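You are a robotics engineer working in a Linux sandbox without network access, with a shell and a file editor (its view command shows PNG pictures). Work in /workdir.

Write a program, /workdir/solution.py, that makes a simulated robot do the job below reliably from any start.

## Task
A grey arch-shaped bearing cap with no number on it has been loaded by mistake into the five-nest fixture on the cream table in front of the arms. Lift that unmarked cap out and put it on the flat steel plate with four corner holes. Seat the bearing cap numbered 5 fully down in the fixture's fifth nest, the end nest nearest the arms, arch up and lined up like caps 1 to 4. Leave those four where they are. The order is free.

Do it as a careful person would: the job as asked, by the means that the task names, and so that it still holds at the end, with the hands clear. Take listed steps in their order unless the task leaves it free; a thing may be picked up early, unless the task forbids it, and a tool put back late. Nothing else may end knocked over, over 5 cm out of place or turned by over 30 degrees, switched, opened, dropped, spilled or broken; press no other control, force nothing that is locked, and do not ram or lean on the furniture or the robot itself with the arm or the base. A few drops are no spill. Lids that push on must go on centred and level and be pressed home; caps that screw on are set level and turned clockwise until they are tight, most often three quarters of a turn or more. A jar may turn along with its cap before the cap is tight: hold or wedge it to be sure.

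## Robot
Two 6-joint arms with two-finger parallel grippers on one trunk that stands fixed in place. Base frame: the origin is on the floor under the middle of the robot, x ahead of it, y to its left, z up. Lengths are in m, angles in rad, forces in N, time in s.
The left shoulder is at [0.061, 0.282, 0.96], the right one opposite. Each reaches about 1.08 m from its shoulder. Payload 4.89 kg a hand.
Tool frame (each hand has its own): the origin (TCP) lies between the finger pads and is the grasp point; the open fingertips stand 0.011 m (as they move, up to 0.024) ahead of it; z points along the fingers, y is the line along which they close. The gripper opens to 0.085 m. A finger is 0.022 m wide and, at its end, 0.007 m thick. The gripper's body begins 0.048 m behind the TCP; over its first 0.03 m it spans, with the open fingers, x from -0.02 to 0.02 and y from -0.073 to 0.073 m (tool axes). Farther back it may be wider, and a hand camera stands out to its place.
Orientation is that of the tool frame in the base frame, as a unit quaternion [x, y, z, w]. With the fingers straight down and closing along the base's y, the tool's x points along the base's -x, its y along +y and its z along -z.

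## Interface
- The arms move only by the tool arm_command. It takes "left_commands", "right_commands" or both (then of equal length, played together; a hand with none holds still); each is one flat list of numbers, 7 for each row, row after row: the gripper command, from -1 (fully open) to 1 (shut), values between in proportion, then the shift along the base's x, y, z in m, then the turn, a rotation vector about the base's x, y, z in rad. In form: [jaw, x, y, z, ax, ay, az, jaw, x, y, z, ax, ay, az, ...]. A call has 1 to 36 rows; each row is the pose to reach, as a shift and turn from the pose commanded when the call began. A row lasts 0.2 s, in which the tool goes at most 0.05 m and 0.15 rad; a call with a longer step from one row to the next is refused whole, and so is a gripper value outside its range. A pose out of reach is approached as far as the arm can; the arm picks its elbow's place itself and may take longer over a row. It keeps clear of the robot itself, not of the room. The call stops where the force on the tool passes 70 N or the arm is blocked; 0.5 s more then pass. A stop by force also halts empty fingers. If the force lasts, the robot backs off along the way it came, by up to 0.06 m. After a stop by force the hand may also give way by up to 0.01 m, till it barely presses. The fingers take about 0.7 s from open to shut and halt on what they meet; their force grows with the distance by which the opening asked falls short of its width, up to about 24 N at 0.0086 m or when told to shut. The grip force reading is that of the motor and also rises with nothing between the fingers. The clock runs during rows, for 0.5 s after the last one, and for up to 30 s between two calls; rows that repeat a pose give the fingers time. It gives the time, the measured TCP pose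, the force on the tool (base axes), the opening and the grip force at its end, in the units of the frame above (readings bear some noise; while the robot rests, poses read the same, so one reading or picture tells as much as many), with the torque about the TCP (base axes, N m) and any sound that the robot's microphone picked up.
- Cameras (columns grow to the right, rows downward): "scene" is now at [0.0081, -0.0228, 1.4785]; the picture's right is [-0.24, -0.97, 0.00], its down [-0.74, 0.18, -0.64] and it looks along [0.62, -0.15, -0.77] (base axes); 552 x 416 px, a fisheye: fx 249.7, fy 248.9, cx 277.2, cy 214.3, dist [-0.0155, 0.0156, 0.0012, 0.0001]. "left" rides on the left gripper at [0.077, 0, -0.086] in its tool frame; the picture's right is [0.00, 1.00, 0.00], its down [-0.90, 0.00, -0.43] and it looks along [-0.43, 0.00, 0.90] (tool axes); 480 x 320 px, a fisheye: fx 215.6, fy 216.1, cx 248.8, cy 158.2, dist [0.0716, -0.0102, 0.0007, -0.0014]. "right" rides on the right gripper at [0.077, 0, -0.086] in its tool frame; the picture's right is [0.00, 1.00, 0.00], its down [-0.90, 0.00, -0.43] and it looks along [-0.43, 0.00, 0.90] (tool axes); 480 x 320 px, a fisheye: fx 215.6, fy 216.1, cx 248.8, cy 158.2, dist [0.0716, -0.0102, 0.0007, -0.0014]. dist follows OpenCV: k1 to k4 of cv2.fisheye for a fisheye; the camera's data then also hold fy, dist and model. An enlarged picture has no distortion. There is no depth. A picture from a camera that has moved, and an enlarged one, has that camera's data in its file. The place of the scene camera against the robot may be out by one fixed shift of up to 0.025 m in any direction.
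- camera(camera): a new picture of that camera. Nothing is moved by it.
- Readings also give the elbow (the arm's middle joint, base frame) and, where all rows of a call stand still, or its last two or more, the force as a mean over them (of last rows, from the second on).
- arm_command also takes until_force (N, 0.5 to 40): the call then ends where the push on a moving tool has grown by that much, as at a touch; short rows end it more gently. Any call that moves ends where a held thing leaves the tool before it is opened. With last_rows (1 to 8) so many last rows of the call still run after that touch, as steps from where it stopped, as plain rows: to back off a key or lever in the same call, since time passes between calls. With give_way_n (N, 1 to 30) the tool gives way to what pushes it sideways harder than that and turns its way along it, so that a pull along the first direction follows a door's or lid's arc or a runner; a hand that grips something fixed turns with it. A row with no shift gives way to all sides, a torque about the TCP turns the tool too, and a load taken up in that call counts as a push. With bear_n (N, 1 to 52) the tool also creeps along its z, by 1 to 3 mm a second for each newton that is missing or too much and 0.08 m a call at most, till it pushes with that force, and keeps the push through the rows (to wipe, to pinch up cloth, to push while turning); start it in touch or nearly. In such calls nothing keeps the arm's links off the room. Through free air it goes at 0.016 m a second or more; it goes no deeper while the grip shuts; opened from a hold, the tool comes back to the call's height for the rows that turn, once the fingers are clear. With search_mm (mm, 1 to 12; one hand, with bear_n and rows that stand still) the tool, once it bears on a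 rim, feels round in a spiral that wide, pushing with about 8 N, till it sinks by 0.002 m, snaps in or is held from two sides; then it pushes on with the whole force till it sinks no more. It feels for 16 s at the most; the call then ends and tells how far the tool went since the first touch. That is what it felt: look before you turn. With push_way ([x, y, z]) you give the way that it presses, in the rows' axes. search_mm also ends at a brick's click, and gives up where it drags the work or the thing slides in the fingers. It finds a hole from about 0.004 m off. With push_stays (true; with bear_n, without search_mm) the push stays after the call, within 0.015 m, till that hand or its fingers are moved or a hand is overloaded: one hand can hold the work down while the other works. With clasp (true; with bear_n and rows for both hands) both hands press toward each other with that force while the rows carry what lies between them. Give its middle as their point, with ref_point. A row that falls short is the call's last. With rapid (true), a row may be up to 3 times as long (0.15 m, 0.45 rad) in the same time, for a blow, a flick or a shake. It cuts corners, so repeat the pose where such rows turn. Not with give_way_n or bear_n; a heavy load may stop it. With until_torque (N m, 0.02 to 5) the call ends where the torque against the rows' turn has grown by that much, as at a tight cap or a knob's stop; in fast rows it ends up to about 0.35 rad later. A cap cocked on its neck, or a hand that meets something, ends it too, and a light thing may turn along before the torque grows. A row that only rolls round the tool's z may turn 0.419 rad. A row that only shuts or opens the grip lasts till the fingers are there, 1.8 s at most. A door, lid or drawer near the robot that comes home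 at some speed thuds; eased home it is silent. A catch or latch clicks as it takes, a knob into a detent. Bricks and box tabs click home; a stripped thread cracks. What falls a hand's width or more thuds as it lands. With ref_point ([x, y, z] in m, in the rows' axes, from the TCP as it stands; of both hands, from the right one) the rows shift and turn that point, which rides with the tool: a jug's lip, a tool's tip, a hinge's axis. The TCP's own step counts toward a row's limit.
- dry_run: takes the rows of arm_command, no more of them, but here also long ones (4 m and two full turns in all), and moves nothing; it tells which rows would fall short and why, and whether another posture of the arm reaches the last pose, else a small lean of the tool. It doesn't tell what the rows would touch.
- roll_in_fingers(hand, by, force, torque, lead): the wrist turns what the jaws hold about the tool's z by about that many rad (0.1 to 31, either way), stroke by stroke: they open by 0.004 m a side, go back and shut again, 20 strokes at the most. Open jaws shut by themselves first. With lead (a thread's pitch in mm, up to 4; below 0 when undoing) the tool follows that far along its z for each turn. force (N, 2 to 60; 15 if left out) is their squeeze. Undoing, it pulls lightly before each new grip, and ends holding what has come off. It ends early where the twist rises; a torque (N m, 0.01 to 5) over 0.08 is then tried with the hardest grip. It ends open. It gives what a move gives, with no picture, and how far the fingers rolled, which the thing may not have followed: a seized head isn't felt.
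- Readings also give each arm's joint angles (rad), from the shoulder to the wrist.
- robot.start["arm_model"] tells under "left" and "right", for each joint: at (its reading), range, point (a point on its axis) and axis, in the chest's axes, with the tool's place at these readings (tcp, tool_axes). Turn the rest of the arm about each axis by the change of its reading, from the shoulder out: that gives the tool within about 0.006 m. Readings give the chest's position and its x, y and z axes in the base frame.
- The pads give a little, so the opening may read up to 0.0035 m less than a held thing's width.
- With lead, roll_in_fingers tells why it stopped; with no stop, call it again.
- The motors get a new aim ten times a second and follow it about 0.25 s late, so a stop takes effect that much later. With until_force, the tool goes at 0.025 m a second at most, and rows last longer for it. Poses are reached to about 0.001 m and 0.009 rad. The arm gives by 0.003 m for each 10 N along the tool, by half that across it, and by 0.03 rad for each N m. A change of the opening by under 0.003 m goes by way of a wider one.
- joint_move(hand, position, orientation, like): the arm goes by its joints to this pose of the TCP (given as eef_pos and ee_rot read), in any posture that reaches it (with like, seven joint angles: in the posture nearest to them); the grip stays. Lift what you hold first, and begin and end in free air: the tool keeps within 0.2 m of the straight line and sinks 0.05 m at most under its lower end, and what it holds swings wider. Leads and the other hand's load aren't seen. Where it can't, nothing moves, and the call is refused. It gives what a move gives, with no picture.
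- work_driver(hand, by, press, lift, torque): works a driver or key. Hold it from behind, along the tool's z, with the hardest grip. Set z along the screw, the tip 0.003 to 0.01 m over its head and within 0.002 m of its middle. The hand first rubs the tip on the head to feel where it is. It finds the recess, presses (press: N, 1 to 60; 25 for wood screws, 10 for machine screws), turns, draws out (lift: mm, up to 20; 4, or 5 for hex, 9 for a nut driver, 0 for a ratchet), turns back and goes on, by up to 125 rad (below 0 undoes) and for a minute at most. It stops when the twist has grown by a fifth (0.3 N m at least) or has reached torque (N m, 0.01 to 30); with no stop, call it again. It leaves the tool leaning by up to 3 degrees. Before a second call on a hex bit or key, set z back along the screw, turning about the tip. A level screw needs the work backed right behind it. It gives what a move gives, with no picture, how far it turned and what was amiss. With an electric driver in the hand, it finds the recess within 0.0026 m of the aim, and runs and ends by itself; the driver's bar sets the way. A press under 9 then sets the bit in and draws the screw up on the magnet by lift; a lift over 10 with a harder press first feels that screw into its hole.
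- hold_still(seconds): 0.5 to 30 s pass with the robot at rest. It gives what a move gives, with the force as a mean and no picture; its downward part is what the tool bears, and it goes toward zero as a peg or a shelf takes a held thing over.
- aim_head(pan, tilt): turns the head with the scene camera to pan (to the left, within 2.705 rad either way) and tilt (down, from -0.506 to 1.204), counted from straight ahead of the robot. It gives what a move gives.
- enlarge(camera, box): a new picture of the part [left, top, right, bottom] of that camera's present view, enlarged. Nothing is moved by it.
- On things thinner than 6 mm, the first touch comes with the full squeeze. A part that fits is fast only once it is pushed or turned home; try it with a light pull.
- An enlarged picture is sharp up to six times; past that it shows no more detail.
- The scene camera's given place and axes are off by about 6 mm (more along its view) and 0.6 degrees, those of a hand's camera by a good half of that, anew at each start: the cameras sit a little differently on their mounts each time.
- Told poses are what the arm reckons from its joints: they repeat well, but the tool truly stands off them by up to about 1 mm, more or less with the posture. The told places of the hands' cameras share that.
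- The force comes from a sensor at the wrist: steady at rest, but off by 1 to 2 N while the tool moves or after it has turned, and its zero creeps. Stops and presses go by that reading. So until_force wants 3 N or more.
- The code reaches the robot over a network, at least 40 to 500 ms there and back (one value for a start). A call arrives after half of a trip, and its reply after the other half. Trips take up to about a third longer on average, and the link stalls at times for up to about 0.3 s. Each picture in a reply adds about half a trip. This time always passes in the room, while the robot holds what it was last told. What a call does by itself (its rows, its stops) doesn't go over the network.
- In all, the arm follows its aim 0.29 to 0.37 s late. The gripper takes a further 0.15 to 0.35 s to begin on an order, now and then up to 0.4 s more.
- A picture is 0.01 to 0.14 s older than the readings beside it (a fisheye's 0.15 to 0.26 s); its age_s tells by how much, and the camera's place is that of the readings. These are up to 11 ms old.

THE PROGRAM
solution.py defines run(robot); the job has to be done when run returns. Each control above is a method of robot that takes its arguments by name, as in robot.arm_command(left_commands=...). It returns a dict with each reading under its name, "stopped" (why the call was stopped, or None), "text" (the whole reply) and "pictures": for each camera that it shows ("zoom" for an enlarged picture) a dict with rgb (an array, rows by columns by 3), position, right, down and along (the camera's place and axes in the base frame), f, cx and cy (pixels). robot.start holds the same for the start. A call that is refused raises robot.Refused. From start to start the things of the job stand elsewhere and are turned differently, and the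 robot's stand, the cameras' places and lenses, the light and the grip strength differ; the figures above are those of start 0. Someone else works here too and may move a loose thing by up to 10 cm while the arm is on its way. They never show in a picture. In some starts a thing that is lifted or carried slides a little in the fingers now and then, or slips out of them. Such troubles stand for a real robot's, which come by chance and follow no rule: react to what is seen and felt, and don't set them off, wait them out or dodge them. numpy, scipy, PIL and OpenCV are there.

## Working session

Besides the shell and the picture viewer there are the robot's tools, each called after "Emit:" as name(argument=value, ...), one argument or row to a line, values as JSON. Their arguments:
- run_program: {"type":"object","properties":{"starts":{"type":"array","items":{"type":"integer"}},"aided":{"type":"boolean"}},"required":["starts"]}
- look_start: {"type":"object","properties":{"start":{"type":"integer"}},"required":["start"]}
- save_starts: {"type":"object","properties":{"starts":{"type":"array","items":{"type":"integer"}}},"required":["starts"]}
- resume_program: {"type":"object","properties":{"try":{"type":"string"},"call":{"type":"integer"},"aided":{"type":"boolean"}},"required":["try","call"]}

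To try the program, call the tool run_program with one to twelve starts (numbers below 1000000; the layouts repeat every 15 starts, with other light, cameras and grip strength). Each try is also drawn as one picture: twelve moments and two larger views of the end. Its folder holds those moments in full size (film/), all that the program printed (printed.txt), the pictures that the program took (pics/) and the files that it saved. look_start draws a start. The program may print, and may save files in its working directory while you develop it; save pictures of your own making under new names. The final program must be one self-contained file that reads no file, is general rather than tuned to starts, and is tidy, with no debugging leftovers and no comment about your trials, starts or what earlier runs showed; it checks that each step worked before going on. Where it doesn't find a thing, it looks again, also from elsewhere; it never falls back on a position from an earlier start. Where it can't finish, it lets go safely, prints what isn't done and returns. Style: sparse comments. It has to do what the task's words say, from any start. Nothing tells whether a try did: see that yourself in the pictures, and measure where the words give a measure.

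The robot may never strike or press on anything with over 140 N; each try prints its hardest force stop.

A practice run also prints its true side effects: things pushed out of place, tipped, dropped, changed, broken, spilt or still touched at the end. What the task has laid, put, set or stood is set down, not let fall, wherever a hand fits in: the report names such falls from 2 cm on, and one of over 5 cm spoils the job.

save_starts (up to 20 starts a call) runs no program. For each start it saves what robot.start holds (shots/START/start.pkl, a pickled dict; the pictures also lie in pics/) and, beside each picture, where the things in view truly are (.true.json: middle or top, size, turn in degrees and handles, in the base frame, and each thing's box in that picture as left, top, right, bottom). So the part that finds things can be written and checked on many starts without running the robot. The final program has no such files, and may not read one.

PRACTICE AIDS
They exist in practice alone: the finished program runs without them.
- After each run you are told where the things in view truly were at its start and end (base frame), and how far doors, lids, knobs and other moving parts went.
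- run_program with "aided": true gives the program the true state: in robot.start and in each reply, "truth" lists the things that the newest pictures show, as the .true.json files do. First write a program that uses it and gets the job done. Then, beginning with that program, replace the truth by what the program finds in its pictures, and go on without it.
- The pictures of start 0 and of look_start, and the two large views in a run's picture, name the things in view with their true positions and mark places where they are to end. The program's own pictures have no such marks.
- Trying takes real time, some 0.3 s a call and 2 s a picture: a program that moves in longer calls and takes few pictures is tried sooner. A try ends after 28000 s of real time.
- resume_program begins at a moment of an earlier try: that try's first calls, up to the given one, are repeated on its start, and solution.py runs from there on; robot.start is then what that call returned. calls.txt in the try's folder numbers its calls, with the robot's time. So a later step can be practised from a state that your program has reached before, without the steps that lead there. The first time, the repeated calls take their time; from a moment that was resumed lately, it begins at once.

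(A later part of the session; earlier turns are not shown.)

```bash
cd /workdir/dev; ls; cat mk.sh; wc -l p1_vision.py p2_motion.py p3_job.py; cat p3_job.py
```

```text
a.py
a.txt
aided1.py
b.py
b.txt
c.py
corr6.npy
d1.py
drop.py
e1.py
ed.py
explore_head.py
map.py
mk.sh
p1_old.py
p1_vision.py
p2_motion.py
p3_job.py
pt.py
sh.py
sn.py
sol.py
t.png
tail.py
util.py
vt.py
cd /workdir/dev; cat p1_vision.py p2_motion.py p3_job.py tail.py "$@" > ../solution.py; cp ../solution.py sol.py
  396 p1_vision.py
  225 p2_motion.py
  409 p3_job.py
 1030 total


# The job

SEEN, SURELY_SEEN = 0.45, 0.7
LOOKING_DOWN = turn(np.pi * Y)
UPWARD = [Z, Z + 0.4 * X, Z - 0.4 * X, Z + X, Z + 0.4 * Y, Z - 0.4 * Y]


class Thing:
    def __init__(self, name, box, shape, rough_shape, freedom, stances):
        self.name, self.box, self.shape, self.rough_shape = name, box, shape, rough_shape
        self.freedom, self.stances = freedom, stances
        self.pose, self.views, self.dropped, self.tried = None, [], False, []

    @property
    def middle(self):
        return apply(self.pose, self.shape.middle)


class Job:
    def __init__(self, robot):
        self.robot, self.arm, self.chain = robot, Arm(robot, "left"), Chain(robot.start, "left")
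        self.lens = robot.start["pictures"]["left"]
        self.mount, self.correction = inv(self.arm.pose) @ camera_pose(self.lens), np.eye(4)
        self.home = placed_at(LOOKING_DOWN @ inv(self.mount), [0.42, 0.3, 1.22])
        self.unmarked, self.five = (Thing(name, CAP_BOX, CAP, ROUGH_CAP, FREE, (STANDING, FALLEN))
                                    for name in ("the unmarked cap", "cap 5"))
        self.plate = Thing("the plate", PLATE_BOX, PLATE, PLATE, LEVEL, (resting(PLATE, yaws(90, 4)),))
        self.fixture = self.held = self.grip = None

    # Moving

    def boxes(self, *ignored):
        things = [thing for thing in (self.unmarked, self.five, self.plate)
                  if thing.pose is not None and thing not in (*ignored, self.held)]
        return Boxes([(self.fixture, box) for box in CELL] + [(thing.pose, thing.box) for thing in things])

    def space(self, opening, grip=None, ignored=None):
        return Space(self.chain, self.boxes(ignored), self.fixture[2, 3] + RAIL_TOP + 0.025, opening, grip)

    def check_hold(self):
        if self.held:
            cap = self.held
            cap.pose = self.arm.pose @ inv(self.grip.pose)
            if self.arm.width < 0.015:
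                cap.dropped, self.held, self.grip = True, None, None
                raise Trouble(f"{cap.name} slipped out of the fingers")

    def check_move(self, arrived):
        self.check_hold()
        if not arrived:
            raise Trouble("the arm was stopped on its way")

    def travel(self, goals, opening=None):
        """Goes to the first of the poses that it has a way to. An empty hand takes that opening."""
        tool, opening = self.arm.pose, self.arm.width if self.held or opening is None else opening
        space, at_goal = self.space(min(opening, self.arm.width), self.grip), self.space(opening, self.grip)
        if space.gap(tool, SAG) < NEAR:
            free = self.space(self.arm.width, self.grip).way_out(tool, UPWARD + [-tool[:3, 2]], 0.013)
            self.check_move(self.arm.creep(shift(0.03 * Z) @ tool if free is None else free, 20))
        routes = (space.route(self.arm.pose, goal) for goal in goals if at_goal.allows(goal))
        path = next(filter(None, routes), None)
        if path is None:
            raise Trouble("the hand has no free way")
        if not self.held and opening < self.arm.width:
            self.arm.set_opening(opening)
        self.check_move(self.arm.move(path))
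        if not self.held:
            self.arm.set_opening(opening)

    # Looking

    def picture(self, point, radius):
        box = zoom_box(self.lens, self.arm.pose @ self.mount, point, radius)
        picture = self.robot.enlarge(camera="left", box=box)["pictures"]["zoom"]
        return picture, camera_pose(picture) @ inv(self.mount)

    def look(self, point, radius):
        picture, tool = self.picture(point, radius)
        view = View(picture, self.correction)
        for part in gripper_parts(self.arm.width)[:7]:
            view.cover(apply(tool, part))
        return view

    def look_from_above(self, point, height=0.21):
        """Looks from a little off the upright, toward the trench, so that a cap's face shows."""
        inward = (apply(self.fixture, RAIL_MIDDLE * X) - point) * [1, 1, 0]
        aside = 0.04 * X * np.sign(TRENCH_MIDDLE - apply(inv(self.fixture), point)[0])
        goals = []
        for share, rise in itertools.product((0, 0.15, 0.3, 0.6, 1), (0, 0.04, 0.08)):
            eye = point + share * inward + (height + rise) * Z + aside
            aim = turn(np.cross(Z, unit(eye - point)))
            goals.append(shift(eye) @ aim @ LOOKING_DOWN @ inv(self.mount))
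        self.travel(goals, MAX_OPENING)
        return self.look(point, 0.55 * height)

    def find_fixture(self):
        """Looks for the row of caps with the head, then with the hand. Gives the hand's view."""
        for y in (0.1, -0.15, 0.3, 0.15):
            point = np.array([0.95, y, 1.0])
            self.robot.aim_head(pan=float(np.arctan2(y, point[0])), tilt=0.55)
            lens = self.robot.camera(camera="scene")["pictures"]["scene"]
            box = zoom_box(lens, camera_pose(lens), point, 0.33)
            view = View(self.robot.enlarge(camera="scene", box=box)["pictures"]["zoom"])
            spots = point + corners((-0.05, 0.1, 0.25), (-0.15, 0, 0.15), (-0.06, -0.02, 0.02))
            poses = distinct(scan(view, FIXTURE, yaws(24, 2), spots, 0.08, 0.004), 8)
            support, self.fixture = best_fit([view], FIXTURE, poses, LEVEL, 0.004)
            note('head', support, self.fixture)
            if support < 0.3:
                continue
            front = apply(self.fixture, [TRENCH_MIDDLE, -0.03, 0])
            self.travel([placed_at(self.home, front + [x, 0.02, 0.23]) for x in (-0.04, -0.08, -0.15)], 0.06)
            self.calibrate()
            self.arm.set_opening(MAX_OPENING)
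            view = self.look(front, 0.21)
            spots = apply(self.fixture, FIXTURE.middle) + corners([0], [0], np.arange(-0.06, 0.07, 0.015))
            stances = [placed_at(self.fixture, np.zeros(3)) @ yaw for yaw in yaws(4, 2)]
            poses = distinct(scan(view, FIXTURE, stances, spots, 0.11, 0.003), 8)
            support, pose = best_fit([view], FIXTURE, poses, LEVEL, 0.003)
            note('hand', support, pose)
            if support > 0.3:
                self.fixture = pose
                return view
            self.travel([self.home])
        self.fixture = None
        raise Trouble("the fixture was not found")

    def calibrate(self):
        """Finds how the hand camera sits on its mount from where it sees the finger pads."""
        picture, tool = self.picture(self.arm.pose[:3, 3], 0.065)
        camera = camera_pose(picture)
        offsets = corners((-0.005, 0, 0.005), (-0.005, 0, 0.005), (-0.008, 0, 0.008)) @ camera[:3, :3].T
        support, seen = best_fit([View(picture)], pad_shape(self.arm.width),
                                 [shift(offset) @ tool for offset in offsets], ON_MOUNT)
        if support > 0.1:
            self.correction = inv(camera) @ tool @ inv(seen) @ camera
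        note('pads', support, self.correction)

    def possible(self, thing, poses):
        """Leaves out the poses in which a cap would be inside something else."""
        boxes = self.boxes(thing, self.plate)
        core = np.vstack([corners([0], (-BOSS_Y, BOSS_Y), (0.012, 0.035)), 0.045 * Z])
        return (pose for pose in poses if thing is self.plate or boxes.gaps(apply(pose, core)).min() > 0)

    def confirm(self, thing, views, pose=None):
        """Tells whether all views show the thing about there, and if so takes its pose from them."""
        support, pose = best_fit(views, thing.shape, [thing.pose if pose is None else pose], thing.freedom)
        note('confirm', thing.name, support and [view.support(thing.shape, pose) for view in views], pose)
        if support < SEEN or min(view.support(thing.shape, pose) for view in views) < SEEN:
            return False
        if pose[2, 2] > np.cos(5 * DEG):
            level = fit(views, thing.shape, pose @ turn(np.cross(Z, pose[2, :3])), LEVEL)
            pose = level[1] if level[0] > support - 0.04 else pose
        for pose in self.possible(thing, [pose]):
            thing.pose, thing.views = pose, views
            return True
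        return False

    def search(self, thing, view, stances):
        floors = ((RAIL_MIDDLE, RAIL_TOP + 0.006), (TRENCH_MIDDLE, TABLE_TOP), (0.01, 0.01))
        spots = apply(self.fixture, [(x, y, z + SCAN_HEIGHT) for x, z in floors
                                     for y in np.arange(-0.45, 0.3, 0.1)])
        poses = scan(view, thing.rough_shape, stances, spots[view.frames(spots)], 0.06, 0.002)
        poses = [fit([view], thing.shape, pose, thing.freedom, 0.002)[1]
                 for pose in distinct(self.possible(thing, poses), 25)]
        support, pose = best_fit([view], thing.shape, self.possible(thing, poses), thing.freedom)
        note('search', thing.name, len(stances), support, pose)
        if support < SEEN:
            return False
        views = [view]
        if support < SURELY_SEEN or stances is FALLEN:
            views.append(self.look_from_above(apply(pose, thing.shape.middle)))
        return self.confirm(thing, views, pose)

    def locate(self, thing):
        """Looks where the thing last was, and then all along the rail and the trench."""
        points = apply(self.fixture, corners([RAIL_BACK], (-0.06, -0.22, 0.1, -0.36), [0]))
        if thing.pose is not None:
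            if self.confirm(thing, [self.look_from_above(thing.middle)]):
                return
            points = [np.r_[thing.middle[:2], self.fixture[2, 3]], *points]
        for point in points:
            view = self.look_from_above(point, 0.31)
            if any(self.search(thing, view, stances) for stances in thing.stances):
                return
        raise Trouble(f"{thing.name} was not found")

    def look_in_hand(self):
        """Finds how the cap has slid between the pads."""
        cap, tool = self.held, self.arm.pose
        view = self.look(cap.middle, 0.095)
        closing = abs(self.grip.pose[:3, 1])
        freedom = np.r_[0.0305 - 0.03 * closing, 0.005 + 0.6 * closing]
        stances = [turn(angle * DEG * tool[:3, 1]) @ placed_at(cap.pose, np.zeros(3))
                   for angle in range(-30, 31, 5)]
        spots = cap.middle + corners([0], [0], np.arange(-0.021, 0.007, 0.003))
        poses = scan(view, ROUGH_CAP, stances, spots, 0.012, 0.001)[:5]
        support, pose = best_fit([view], CAP, poses + [cap.pose], freedom, 0.001)
        note('in hand', support, inv(cap.pose) @ pose)
        if support > SEEN:
            cap.pose, self.grip = pose, self.grip._replace(pose=inv(pose) @ tool)
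        view.cover(apply(cap.pose, corners(*np.reshape(CAP_BOX, (3, 2)))))
        return view

    # Planning

    def goals(self, cap):
        if cap is self.five:
            return [self.fixture]
        # The cap is longer than the plate is wide: askew, both feet stand wholly on it.
        return [shift(-0.015 * X) @ self.plate.pose @ turn(yaw * DEG * Z) for yaw in (-36, 36, -60, 60, 90)]

    def is_home(self, cap):
        if cap is self.five:
            offset, leeway = inv(self.fixture) @ cap.pose, (0.005, 0.006, 0.004)
        else:
            offset, leeway = inv(self.plate.pose) @ cap.pose, (0.035, 0.02, 0.008)
        note('home?', cap.name, offset)
        return not cap.dropped and (abs(offset[:3, 3]) < leeway).all() and offset[2, 2] > np.cos(4 * DEG)

    def targets(self, cap):
        """Where to set the cap, each with its cost: its goal, or the rail for a new grip."""
        local = inv(self.fixture) @ cap.pose
        targets = [(0.3 * i, goal) for i, goal in enumerate(self.goals(cap))]
        if self.held or local[2, 2] < 0.99 or local[2, 3] < RAIL_TOP - 0.005:
            for y in (-0.13, -0.17, -0.22, -0.27, -0.06, 0.03):
                rests = [(10, RAIL_MIDDLE, np.eye(4)), (11, RAIL_FRONT + 0.02, np.eye(4)),
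                         (20, RAIL_MIDDLE - 0.035, shift(0.0123 * Z) @ turn(90 * DEG * Y))]
                targets += [(cost + abs(y), self.fixture @ shift([x, y, RAIL_TOP]) @ stance)
                            for cost, x, stance in rests]
        return [(cost, pose @ turn(flip * Z)) for cost, pose in targets for flip in (0, np.pi)]

    def placings(self, cap, grip):
        """Yields cost, target and the free tool pose over it for a cap in that grip, best first."""
        hand, loaded = self.space(grip.width + 0.012, None, cap), self.space(grip.width, grip, cap)
        options = [(cost + 0.2 * angle_between(self.home, target @ grip.pose), target)
                   for cost, target in self.targets(cap) if (target @ grip.pose)[2, 2] < 0.05]
        for cost, target in sorted(options, key=lambda item: item[0]):
            tool = target @ grip.pose
            if hand.allows(tool, 0.001) and loaded.gap(tool) > -0.002:
                above = loaded.way_out(tool, [Z])
                if above is not None and hand.way_off(target, grip) is not None:
                    yield cost, target, above

    def pickings(self, cap, pose):
        """Yields cost, grip, opening, approach and lifted pose for a cap in that pose, best first."""
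        options = []
        for grip in GRIPS:
            tool = pose @ grip.pose
            misses = sum(norm(tool - tried) < 0.1 and norm((tool - tried)[:, 3]) < 0.005 for tried in cap.tried)
            cost = grip.cost + 0.5 * angle_between(self.home, tool) + misses
            options += [(cost - 20 * play, grip, play) for play in (0.028, 0.016, 0.008) if tool[2, 2] < -0.3]
        for cost, grip, play in sorted(options, key=lambda item: item[0]):
            hand = self.space(grip.width + play, None, cap)
            if hand.allows(pose @ grip.pose, 0.0005 + play / 10):
                approach = hand.way_off(pose, grip)
                lifted = self.space(grip.width, grip, cap).way_out(pose @ grip.pose, UPWARD)
                if approach is not None and lifted is not None:
                    yield cost, grip, grip.width + play, approach, lifted

    def choose_grip(self, cap):
        """The best grip with which the cap can be taken and set down: grip, opening, approach pose."""
        least, best, seen = np.inf, None, set()
        for cost, grip, opening, approach, lifted in self.pickings(cap, cap.pose):
            if cost > least - 0.5 or (best and len(seen) > 12):
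                break
            if id(grip) not in seen:
                seen.add(id(grip))
                for more, _, above in itertools.islice(self.placings(cap, grip), 2):
                    if cost + more < least and self.space(grip.width, grip, cap).route(lifted, above):
                        least, best = cost + more, (grip, opening, approach)
        note('grip', least, best and (best[0].width, best[0].pose, best[1]))
        return best

    def choose_draw(self, cap):
        """The short slide that best makes room for a grip; else one toward the trench's middle."""
        boxes, local = self.boxes(cap), apply(inv(self.fixture), cap.middle)
        limit = min(boxes.gaps(apply(cap.pose, CAP.points)).min(), 0) - 0.002
        options = [(np.inf, np.clip([TRENCH_MIDDLE - local[0], -0.3 * local[1], 0], -0.03, 0.03))]
        for draw in corners((-0.02, -0.01, 0, 0.008, 0.016, 0.024), (-0.08, -0.04, 0, 0.04, 0.08), [0]):
            pose = shift(draw) @ cap.pose
            if draw.any() and limit < boxes.gaps(apply(pose, CAP.points)).min() < limit + 0.008:
                options += [(picking[0] + 5 * norm(draw), draw)
                            for picking in itertools.islice(self.pickings(cap, pose), 1)]
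        return min(options, key=lambda item: item[0])[1]

    # Handling

    def pick(self, cap):
        for closer_look in (True, False):
            choice = self.choose_grip(cap)
            if choice is None:
                self.nudge(cap)
                raise Trouble(f"the fingers have no room round {cap.name}")
            grip, opening, approach = choice
            self.travel([approach], opening)
            if closer_look and not self.confirm(cap, cap.views + [self.look(cap.middle, 0.085)]):
                raise Trouble(f"{cap.name} is no longer where it was")
        if self.arm.creep(cap.pose @ grip.pose, 8):
            self.arm.set_opening(0)
            if abs(self.arm.width - grip.width) < 0.006:
                self.held, self.grip = cap, grip
                return
            self.arm.set_opening(opening)
        cap.tried.append(cap.pose @ grip.pose)
        self.arm.creep(approach, 20)
        raise Trouble(f"the fingers did not get hold of {cap.name}")

    def put(self, cap):
        placing = next(self.placings(cap, self.grip), None)
        if placing is None:
            raise Trouble(f"there is no room to set {cap.name} down")
        self.travel([placing[2]])
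        view = self.look_in_hand()
        if cap is self.unmarked and placing[0] < 10 and not self.confirm(self.plate, [view]):
            self.locate(self.plate)
        _, target, above = next(self.placings(cap, self.grip), placing)
        self.travel([above])
        touched = not self.arm.creep(shift(-0.007 * Z) @ target @ self.grip.pose, 9)
        self.check_hold()
        note('touch', touched, inv(target) @ cap.pose)
        if cap.pose[2, 3] > target[2, 3] + 0.004:
            self.look_in_hand()
        if not touched or cap.pose[2, 3] > target[2, 3] + 0.004:
            raise Trouble(f"{cap.name} did not come down on its place")
        self.release(cap)

    def release(self, cap):
        retreat, width = cap.pose[:3, :3] @ self.grip.retreat, self.arm.width
        self.held, self.grip, cap.dropped = None, None, False
        roomy = self.space(width + 0.026, None, cap).gap(self.arm.pose) > 0.004
        self.arm.set_opening(width + (0.026 if roomy else 0.012))
        self.check_move(self.arm.creep(shift(retreat) @ self.arm.pose, 12))

    def nudge(self, cap):
        """Slides the cap out of a tight place, under the shut fingertips."""
        draw = self.choose_draw(cap)
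        leading = np.copysign(BOSS_Y, draw @ cap.pose[:3, 1])
        spots = [([0, y, 0.0485], Z) for y in (leading, -leading)] + [(CAP_HEIGHT * Z, Z)]
        spots += [([0.012 * side, 0, 0.036], side * X) for side in (-1, 1)]
        spots += [([0, 0.056 * side, 0.025], side * Y) for side in (-1, 1)]
        spots += [([0, BOSS_Y * side, 0], -Z) for side in (-1, 1)]
        space = self.space(0, None, cap)
        for (spot, normal), edge, lean, roll in itertools.product(spots, (0, 0.006, 0.011), (25, 12, 0), (0, 12, -12)):
            stance = turn(roll * DEG * Y) @ turn(lean * DEG * X) @ self.home
            tool = placed_at(stance, apply(cap.pose, spot) + edge * unit(draw)) @ shift(-fingertip(0) * Z)
            stroke = (shift(share * draw) @ tool for share in np.linspace(0, 1, 6))
            if cap.pose[2, :3] @ normal < 0.6 or not all(space.allows(pose, 0.001) for pose in stroke):
                continue
            above = space.way_out(tool, [-tool[:3, 2]], 0.035)
            if above is not None:
                note('nudge', spot, edge, lean, roll, draw)
                self.travel([above], 0)
                self.arm.creep(tool @ shift(0.01 * Z), 5)
                self.arm.move([shift(draw) @ self.arm.pose], 0.02, bear_n=10)
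                self.arm.creep(shift(draw) @ above, 20)
                cap.pose = shift(draw) @ cap.pose
                return

    def bring_home(self, cap):
        """Gives None once the cap is seen at its goal, else what went wrong last."""
        problem = "it did not stay in its place"
        for _ in range(14):
            try:
                if not self.held:
                    self.locate(cap)
                    near = cap is self.unmarked and norm(cap.middle - self.plate.middle) < 0.08
                    if near and not self.confirm(self.plate, cap.views[-1:]):
                        self.locate(self.plate)
                    if self.is_home(cap):
                        return None
                    self.pick(cap)
                self.put(cap)
            except (Trouble, self.robot.Refused) as trouble:
                problem = str(trouble)
                note('TROUBLE', problem)
        if self.held:
            self.arm.creep(shift(-0.15 * Z) @ self.arm.pose, 9)
            self.release(cap)
        return problem

    def survey(self):
        other = Arm(self.robot, "right")
        other.move([placed_at(other.pose, [0.36, -0.3, 1.25])])
        self.check_move(self.arm.move([self.home]))
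        view = self.find_fixture()
        self.unmarked.pose = self.fixture
        self.locate(self.unmarked)
        if norm((self.unmarked.pose - self.fixture)[:3, 3]) < 0.015:
            self.fixture = placed_at(self.fixture, self.unmarked.pose[:3, 3])
        for thing in (self.plate, self.five):
            if not self.search(thing, view, thing.stances[0]):
                self.locate(thing)


def run(robot):
    job = Job(robot)
    undone = {job.unmarked: "not begun", job.five: "not begun"}
    try:
        job.survey()
        for cap in (job.unmarked, job.five, job.unmarked):
            undone[cap] = job.bring_home(cap)
        job.travel([job.home])
    except (Trouble, robot.Refused) as trouble:
        print(f"Stopped: {trouble}.")
    for cap, place in ((job.unmarked, "on the plate"), (job.five, "in the fifth nest")):
        if undone[cap]:
            print(f"Not done: {cap.name} is not {place} ({undone[cap]}).")
```

```bash
cd /workdir/dev; cat p2_motion.py
```

```text
# Motion. Boxes are given as x, y and z from and to.

CAP_BOX = (-0.012, 0.012, -0.056, 0.056, 0, CAP_HEIGHT)
PLATE_BOX = (-0.075, 0.075, -0.055, 0.055, -0.012, 0)

# The work cell, from the floor of the fifth nest. A trench lies between the rail and the nests.
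RAIL_FRONT, RAIL_BACK, RAIL_TOP, TABLE_TOP = -0.2475, -0.1275, 0.038, -0.022
RAIL_MIDDLE, TRENCH_MIDDLE = (RAIL_FRONT + RAIL_BACK) / 2, -0.067
CELL = [
    (RAIL_FRONT, RAIL_BACK, -0.72, 0.28, -0.1, RAIL_TOP),
    (-0.29, RAIL_BACK, -0.72, 0.28, -0.5, TABLE_TOP),
    (-0.1075, 0.6, -0.27, 0.28, -0.1, TABLE_TOP),
    (-0.26, -0.115, 0.41, 0.6, -1, 1),                      # gantry post
    (-0.026, 0.026, -0.072, 0.072, -0.1, 0),                # fifth nest
    *[(x, x + 0.012, y, y + 0.037, -0.1, 0.018) for x in (-0.026, 0.014) for y in (-0.072, 0.035)],
    *[(-0.026, 0.026, y, y + 0.014, -0.1, 0.02) for y in (-0.072, 0.058)],
    (0.067, 0.4, -0.072, 0.072, -0.1, 0.02),                # other nests and their caps
    (0.081, 0.4, -0.056, 0.056, -0.1, CAP_HEIGHT),
    (-0.05, 0.45, -0.145, -0.088, -0.1, -0.016),            # air clamps and manifold
    (-0.03, 0.45, -0.2, -0.088, -0.1, 0.075),
    (-0.015, 0.45, -0.138, -0.086, -0.1, 0.21),
    (-0.075, 0.45, -0.21, -0.185, -0.1, 0.01),
    (-0.078, -0.063, -0.19, -0.08, -0.1, -0.006),           # air hose
    (-0.0815, -0.072, -0.08, 0.19, -0.1, -0.008),
    (-0.05, 0.45, 0.087, 0.14, -0.1, -0.016),               # sensor bars
    (-0.035, 0.45, 0.1, 0.13, -0.1, 0.02),
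    (-0.008, 0.45, 0.1, 0.13, -0.1, 0.05),
    (-0.08, 0.45, 0.19, 0.28, -0.1, 0.06),
]
MARGIN, NEAR, SAG, MAX_OPENING = 0.007, 0.005, 0.008, 0.085
LINK_RADII = (0.085, 0.06, 0.055, 0.042)


class Grip(namedtuple("Grip", "pose width out cost")):
    """A tool pose in the cap's frame, and the side from which the hand comes."""

    @property
    def retreat(self):
        """The shift that takes the fingers clear of the cap."""
        fingers = apply(self.pose, np.vstack(gripper_parts(self.width)[:4:3]))
        return self.out * ((CAP.points @ self.out).max() - (fingers @ self.out).min() + 0.012)


def grips_at(middle, closing, out, width, depths, lean, cost):
    for depth, across in itertools.product(depths, (closing, -closing)):
        pose = shift(middle)
        pose[:3, :3] = np.column_stack([np.cross(out, across), across, -out])
        pose = pose @ turn(lean * DEG * Y) @ shift((depth - fingertip(width)) * Z)
        yield Grip(pose, width, out, cost + 40 * (depths[0] - depth))


def cap_grips():
    """Grips across the web, over the arch's crown and across one leg."""
    for lean in range(-70, 71, 14):
        yield from grips_at(0.0455 * Z, X, Z, 0.024, (0.019, 0.011, 0.003), lean, 0)
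    for lean, out in itertools.product(range(-28, 29, 14), (X, -X)):
        yield from grips_at(0.041 * Z, Z, out, 0.033, (0.008, 0.002), lean, 2 + abs(lean) / 20)
    for lean, out, y in itertools.product(range(-42, 43, 14), (X, -X), (-0.039, 0.039)):
        yield from grips_at([0, y, 0.003 - abs(lean) / 4000], Y, out, 0.034, (0.008, 0.002), lean, 4 + abs(lean) / 20)


GRIPS = list(cap_grips())


@lru_cache(32)
def hand_points(opening):
    grid = corners(*[np.linspace(0, 1, 5)] * 3)
    grid = grid[(abs(grid - 0.5) == 0.5).any(1)]
    weights = (1 - abs(grid[:, None] - corners(*[(0, 1)] * 3))).prod(2)
    return np.vstack([weights @ part for part in gripper_parts(opening)])


class Chain:
    """The arm's kinematics, in the posture that it starts in."""

    def __init__(self, start, hand):
        model = start["arm_model"][hand]
        self.chest, self.tool = shift(start["chest position"]), shift(model["tcp"])
        self.chest[:3, :3] = np.transpose(start["chest axes"])
        self.tool[:3, :3] = np.transpose(model["tool_axes"])
        self.points, self.axes = np.array(model["point"]), np.array(model["axis"])
        self.rest = self.angles = np.array(model["at"])
        low, high = np.transpose(model["range"])
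        self.low, self.high, self.roll_limit = low + 0.13, high - 0.13, high[6] - 0.1
        self.low[5:], self.high[6] = (0.4, -np.inf), np.inf

    def forward(self, angles):
        pose, points, axes = self.chest, [], []
        for point, axis, angle in zip(self.points, self.axes, angles - self.rest):
            points.append(apply(pose, point))
            axes.append(pose[:3, :3] @ axis)
            pose = pose @ shift(point) @ turn(angle * axis) @ shift(-point)
        return pose @ self.tool, np.array(points), np.array(axes)

    def solve(self, target):
        """The joints' angles and places for a tool pose, or None if it is out of reach."""
        angles = self.angles
        for _ in range(25):
            tool, points, axes = self.forward(angles)
            error = np.r_[(target - tool)[:3, 3], 0.3 * rotvec_of(target @ inv(tool))]
            if norm(error) < 0.0005:
                self.angles = np.r_[angles[:6], (angles[6] + np.pi) % (2 * np.pi) - np.pi]
                return (self.angles, points) if abs(self.angles[6]) < self.roll_limit else None
            slopes = np.hstack([np.cross(axes, tool[:3, 3] - points), 0.3 * axes])
            step = np.linalg.solve(slopes @ slopes.T + 1e-4 * np.eye(7), slopes @ error)
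            angles = np.clip(angles + step / max(1, 2 * abs(step).max()), self.low, self.high)
        return None


class Boxes:
    def __init__(self, boxes):
        spans = np.array([box for _, box in boxes]).reshape(-1, 3, 2)
        self.frames = inv([pose @ shift(middle) for (pose, _), middle in zip(boxes, spans.mean(2))])
        self.halves = np.diff(spans).astype(np.float32) / 2

    def gaps(self, points):
        local = (self.frames[:, :3, :3] @ points.T + self.frames[:, :3, 3:]).astype(np.float32)
        return (abs(local) - self.halves).max(1).min(0)


class Space:
    """Where the arm can go among boxes, with that opening and with a cap in that grip.

    A pose is free if it keeps MARGIN from the boxes and lies above the given level.
    """

    def __init__(self, chain, boxes, level, opening, grip):
        self.chain, self.boxes, self.level, self.loaded = chain, boxes, level, grip is not None
        self.hand = hand_points(opening)
        self.load = apply(inv(grip.pose), ROUGH_CAP.points) if grip else np.zeros((0, 3))

    def gap(self, tool, sag=0):
        """The least distance of hand and load from a box, with the load slid down by sag."""
        return self.boxes.gaps(np.vstack([apply(tool, self.hand), apply(tool, self.load) - sag * Z])).min()

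    def allows(self, tool, margin=NEAR, sag=SAG):
        solution = self.gap(tool, sag) > margin and self.chain.solve(tool)
        if not solution:
            return False
        joints = np.vstack([solution[1][3:], apply(tool, -0.17 * Z)])
        links = np.linspace(joints[:-1], joints[1:], 6).reshape(-1, 3)
        return (self.boxes.gaps(links) > np.tile(LINK_RADII, 6) + margin).all()

    def way_out(self, tool, directions, least=0.0):
        """The nearest free pose on a straight line out of a tight place, or None."""
        limit = np.clip(self.gap(tool), -0.01, 0.001) - 0.001
        for direction in directions:
            for distance in np.arange(least % 0.005, 0.15, 0.005):
                pose = shift(distance * unit(direction)) @ tool
                if not self.allows(pose, limit, 0):
                    break
                if distance > least - 0.001 and pose[2, 3] > self.level and self.allows(pose, MARGIN):
                    return pose
        return None

    def way_off(self, pose, grip):
        """The free pose from which the open hand goes straight to that grip on a cap, or None."""
        return self.way_out(pose @ grip.pose, [pose[:3, :3] @ grip.out], norm(grip.retreat))

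    def passable(self, path):
        poses = itertools.chain(path[1:], steps_along(path, 0.01, 0.08))
        return all(self.allows(pose) for pose in poses)

    def route(self, start, goal):
        """A short, low path between free poses, or None. A load goes sideways over the rail."""
        ends = self.chain.solve(start), self.chain.solve(goal)
        if not all(ends):
            return None
        first, last = start[:3, 3], goal[:3, 3]
        paths = []
        for lane, rise, ramp in itertools.product((0, 0.006, 0.012, 0.02, 0.05, -0.03, -0.07, -0.14),
                                                  (0, 0.012, 0.03, 0.05, 0.08, 0.12), (0.5, 0)):
            x, z = min(first[0], last[0]) + lane, max(first[2], last[2]) + rise
            places = [(first[0] + ramp * (x - first[0]), first[1], z), (x, first[1], z),
                      (x, last[1], z), (last[0] + ramp * (x - last[0]), last[1], z)]
            path = [placed_at(pose, place) for pose, place in zip((start, start, goal, goal), places)]
            if abs(ends[0][0][6] - ends[1][0][6]) > 2:
                halfway = self.chain.forward((ends[0][0] + ends[1][0]) / 2)[0]
                path.insert(2, placed_at(halfway, np.mean(places[1:3], 0)))
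            paths.append((norm(np.diff([first, *places, last], axis=0), axis=1).sum() + lane + rise, path))
        if not self.loaded or norm((last - first)[:2]) < 0.03:
            paths.append((-1, []))
        paths = ([start, *path, goal] for _, path in sorted(paths, key=lambda item: item[0]))
        return next((path[1:] for path in paths if self.passable(path)), None)


class Trouble(Exception):
    """A step did not work."""


class Arm:
    def __init__(self, robot, hand):
        self.robot, self.hand, self.reading, self.opening = robot, hand, robot.start, MAX_OPENING

    @property
    def pose(self):
        rotation = Rotation.from_quat(self.reading[self.hand + "_ee_rot"])
        return shift(self.reading[self.hand + "_eef_pos"]) @ turn(rotation.as_rotvec())

    @property
    def width(self):
        return self.reading[self.hand + "_width"]

    def move(self, path, speed=0.15, **options):
        """Goes through the poses. Tells whether it got to the last one without a stop."""
        poses = list(steps_along([self.pose, *path], 0.2 * speed, 0.12)) + [path[-1]]
        for first in range(0, len(poses), 24):
            start, jaw = self.pose, 1 - 2 * self.opening / MAX_OPENING
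            rows = [float(value) for pose in poses[first:first + 24]
                    for value in (jaw, *(pose - start)[:3, 3], *rotvec_of(pose @ inv(start)))]
            self.reading = self.robot.arm_command(**{self.hand + "_commands": rows}, **options)
            if self.reading["stopped"] or "out of reach" in self.reading["text"]:
                return False
        return True

    def creep(self, pose, force):
        """Moves slowly and stops at a touch."""
        return self.move([pose], 0.024, until_force=force)

    def set_opening(self, opening):
        if abs(opening - self.width) > 0.002:
            self.opening = min(opening, MAX_OPENING)
            self.move([self.pose])
```

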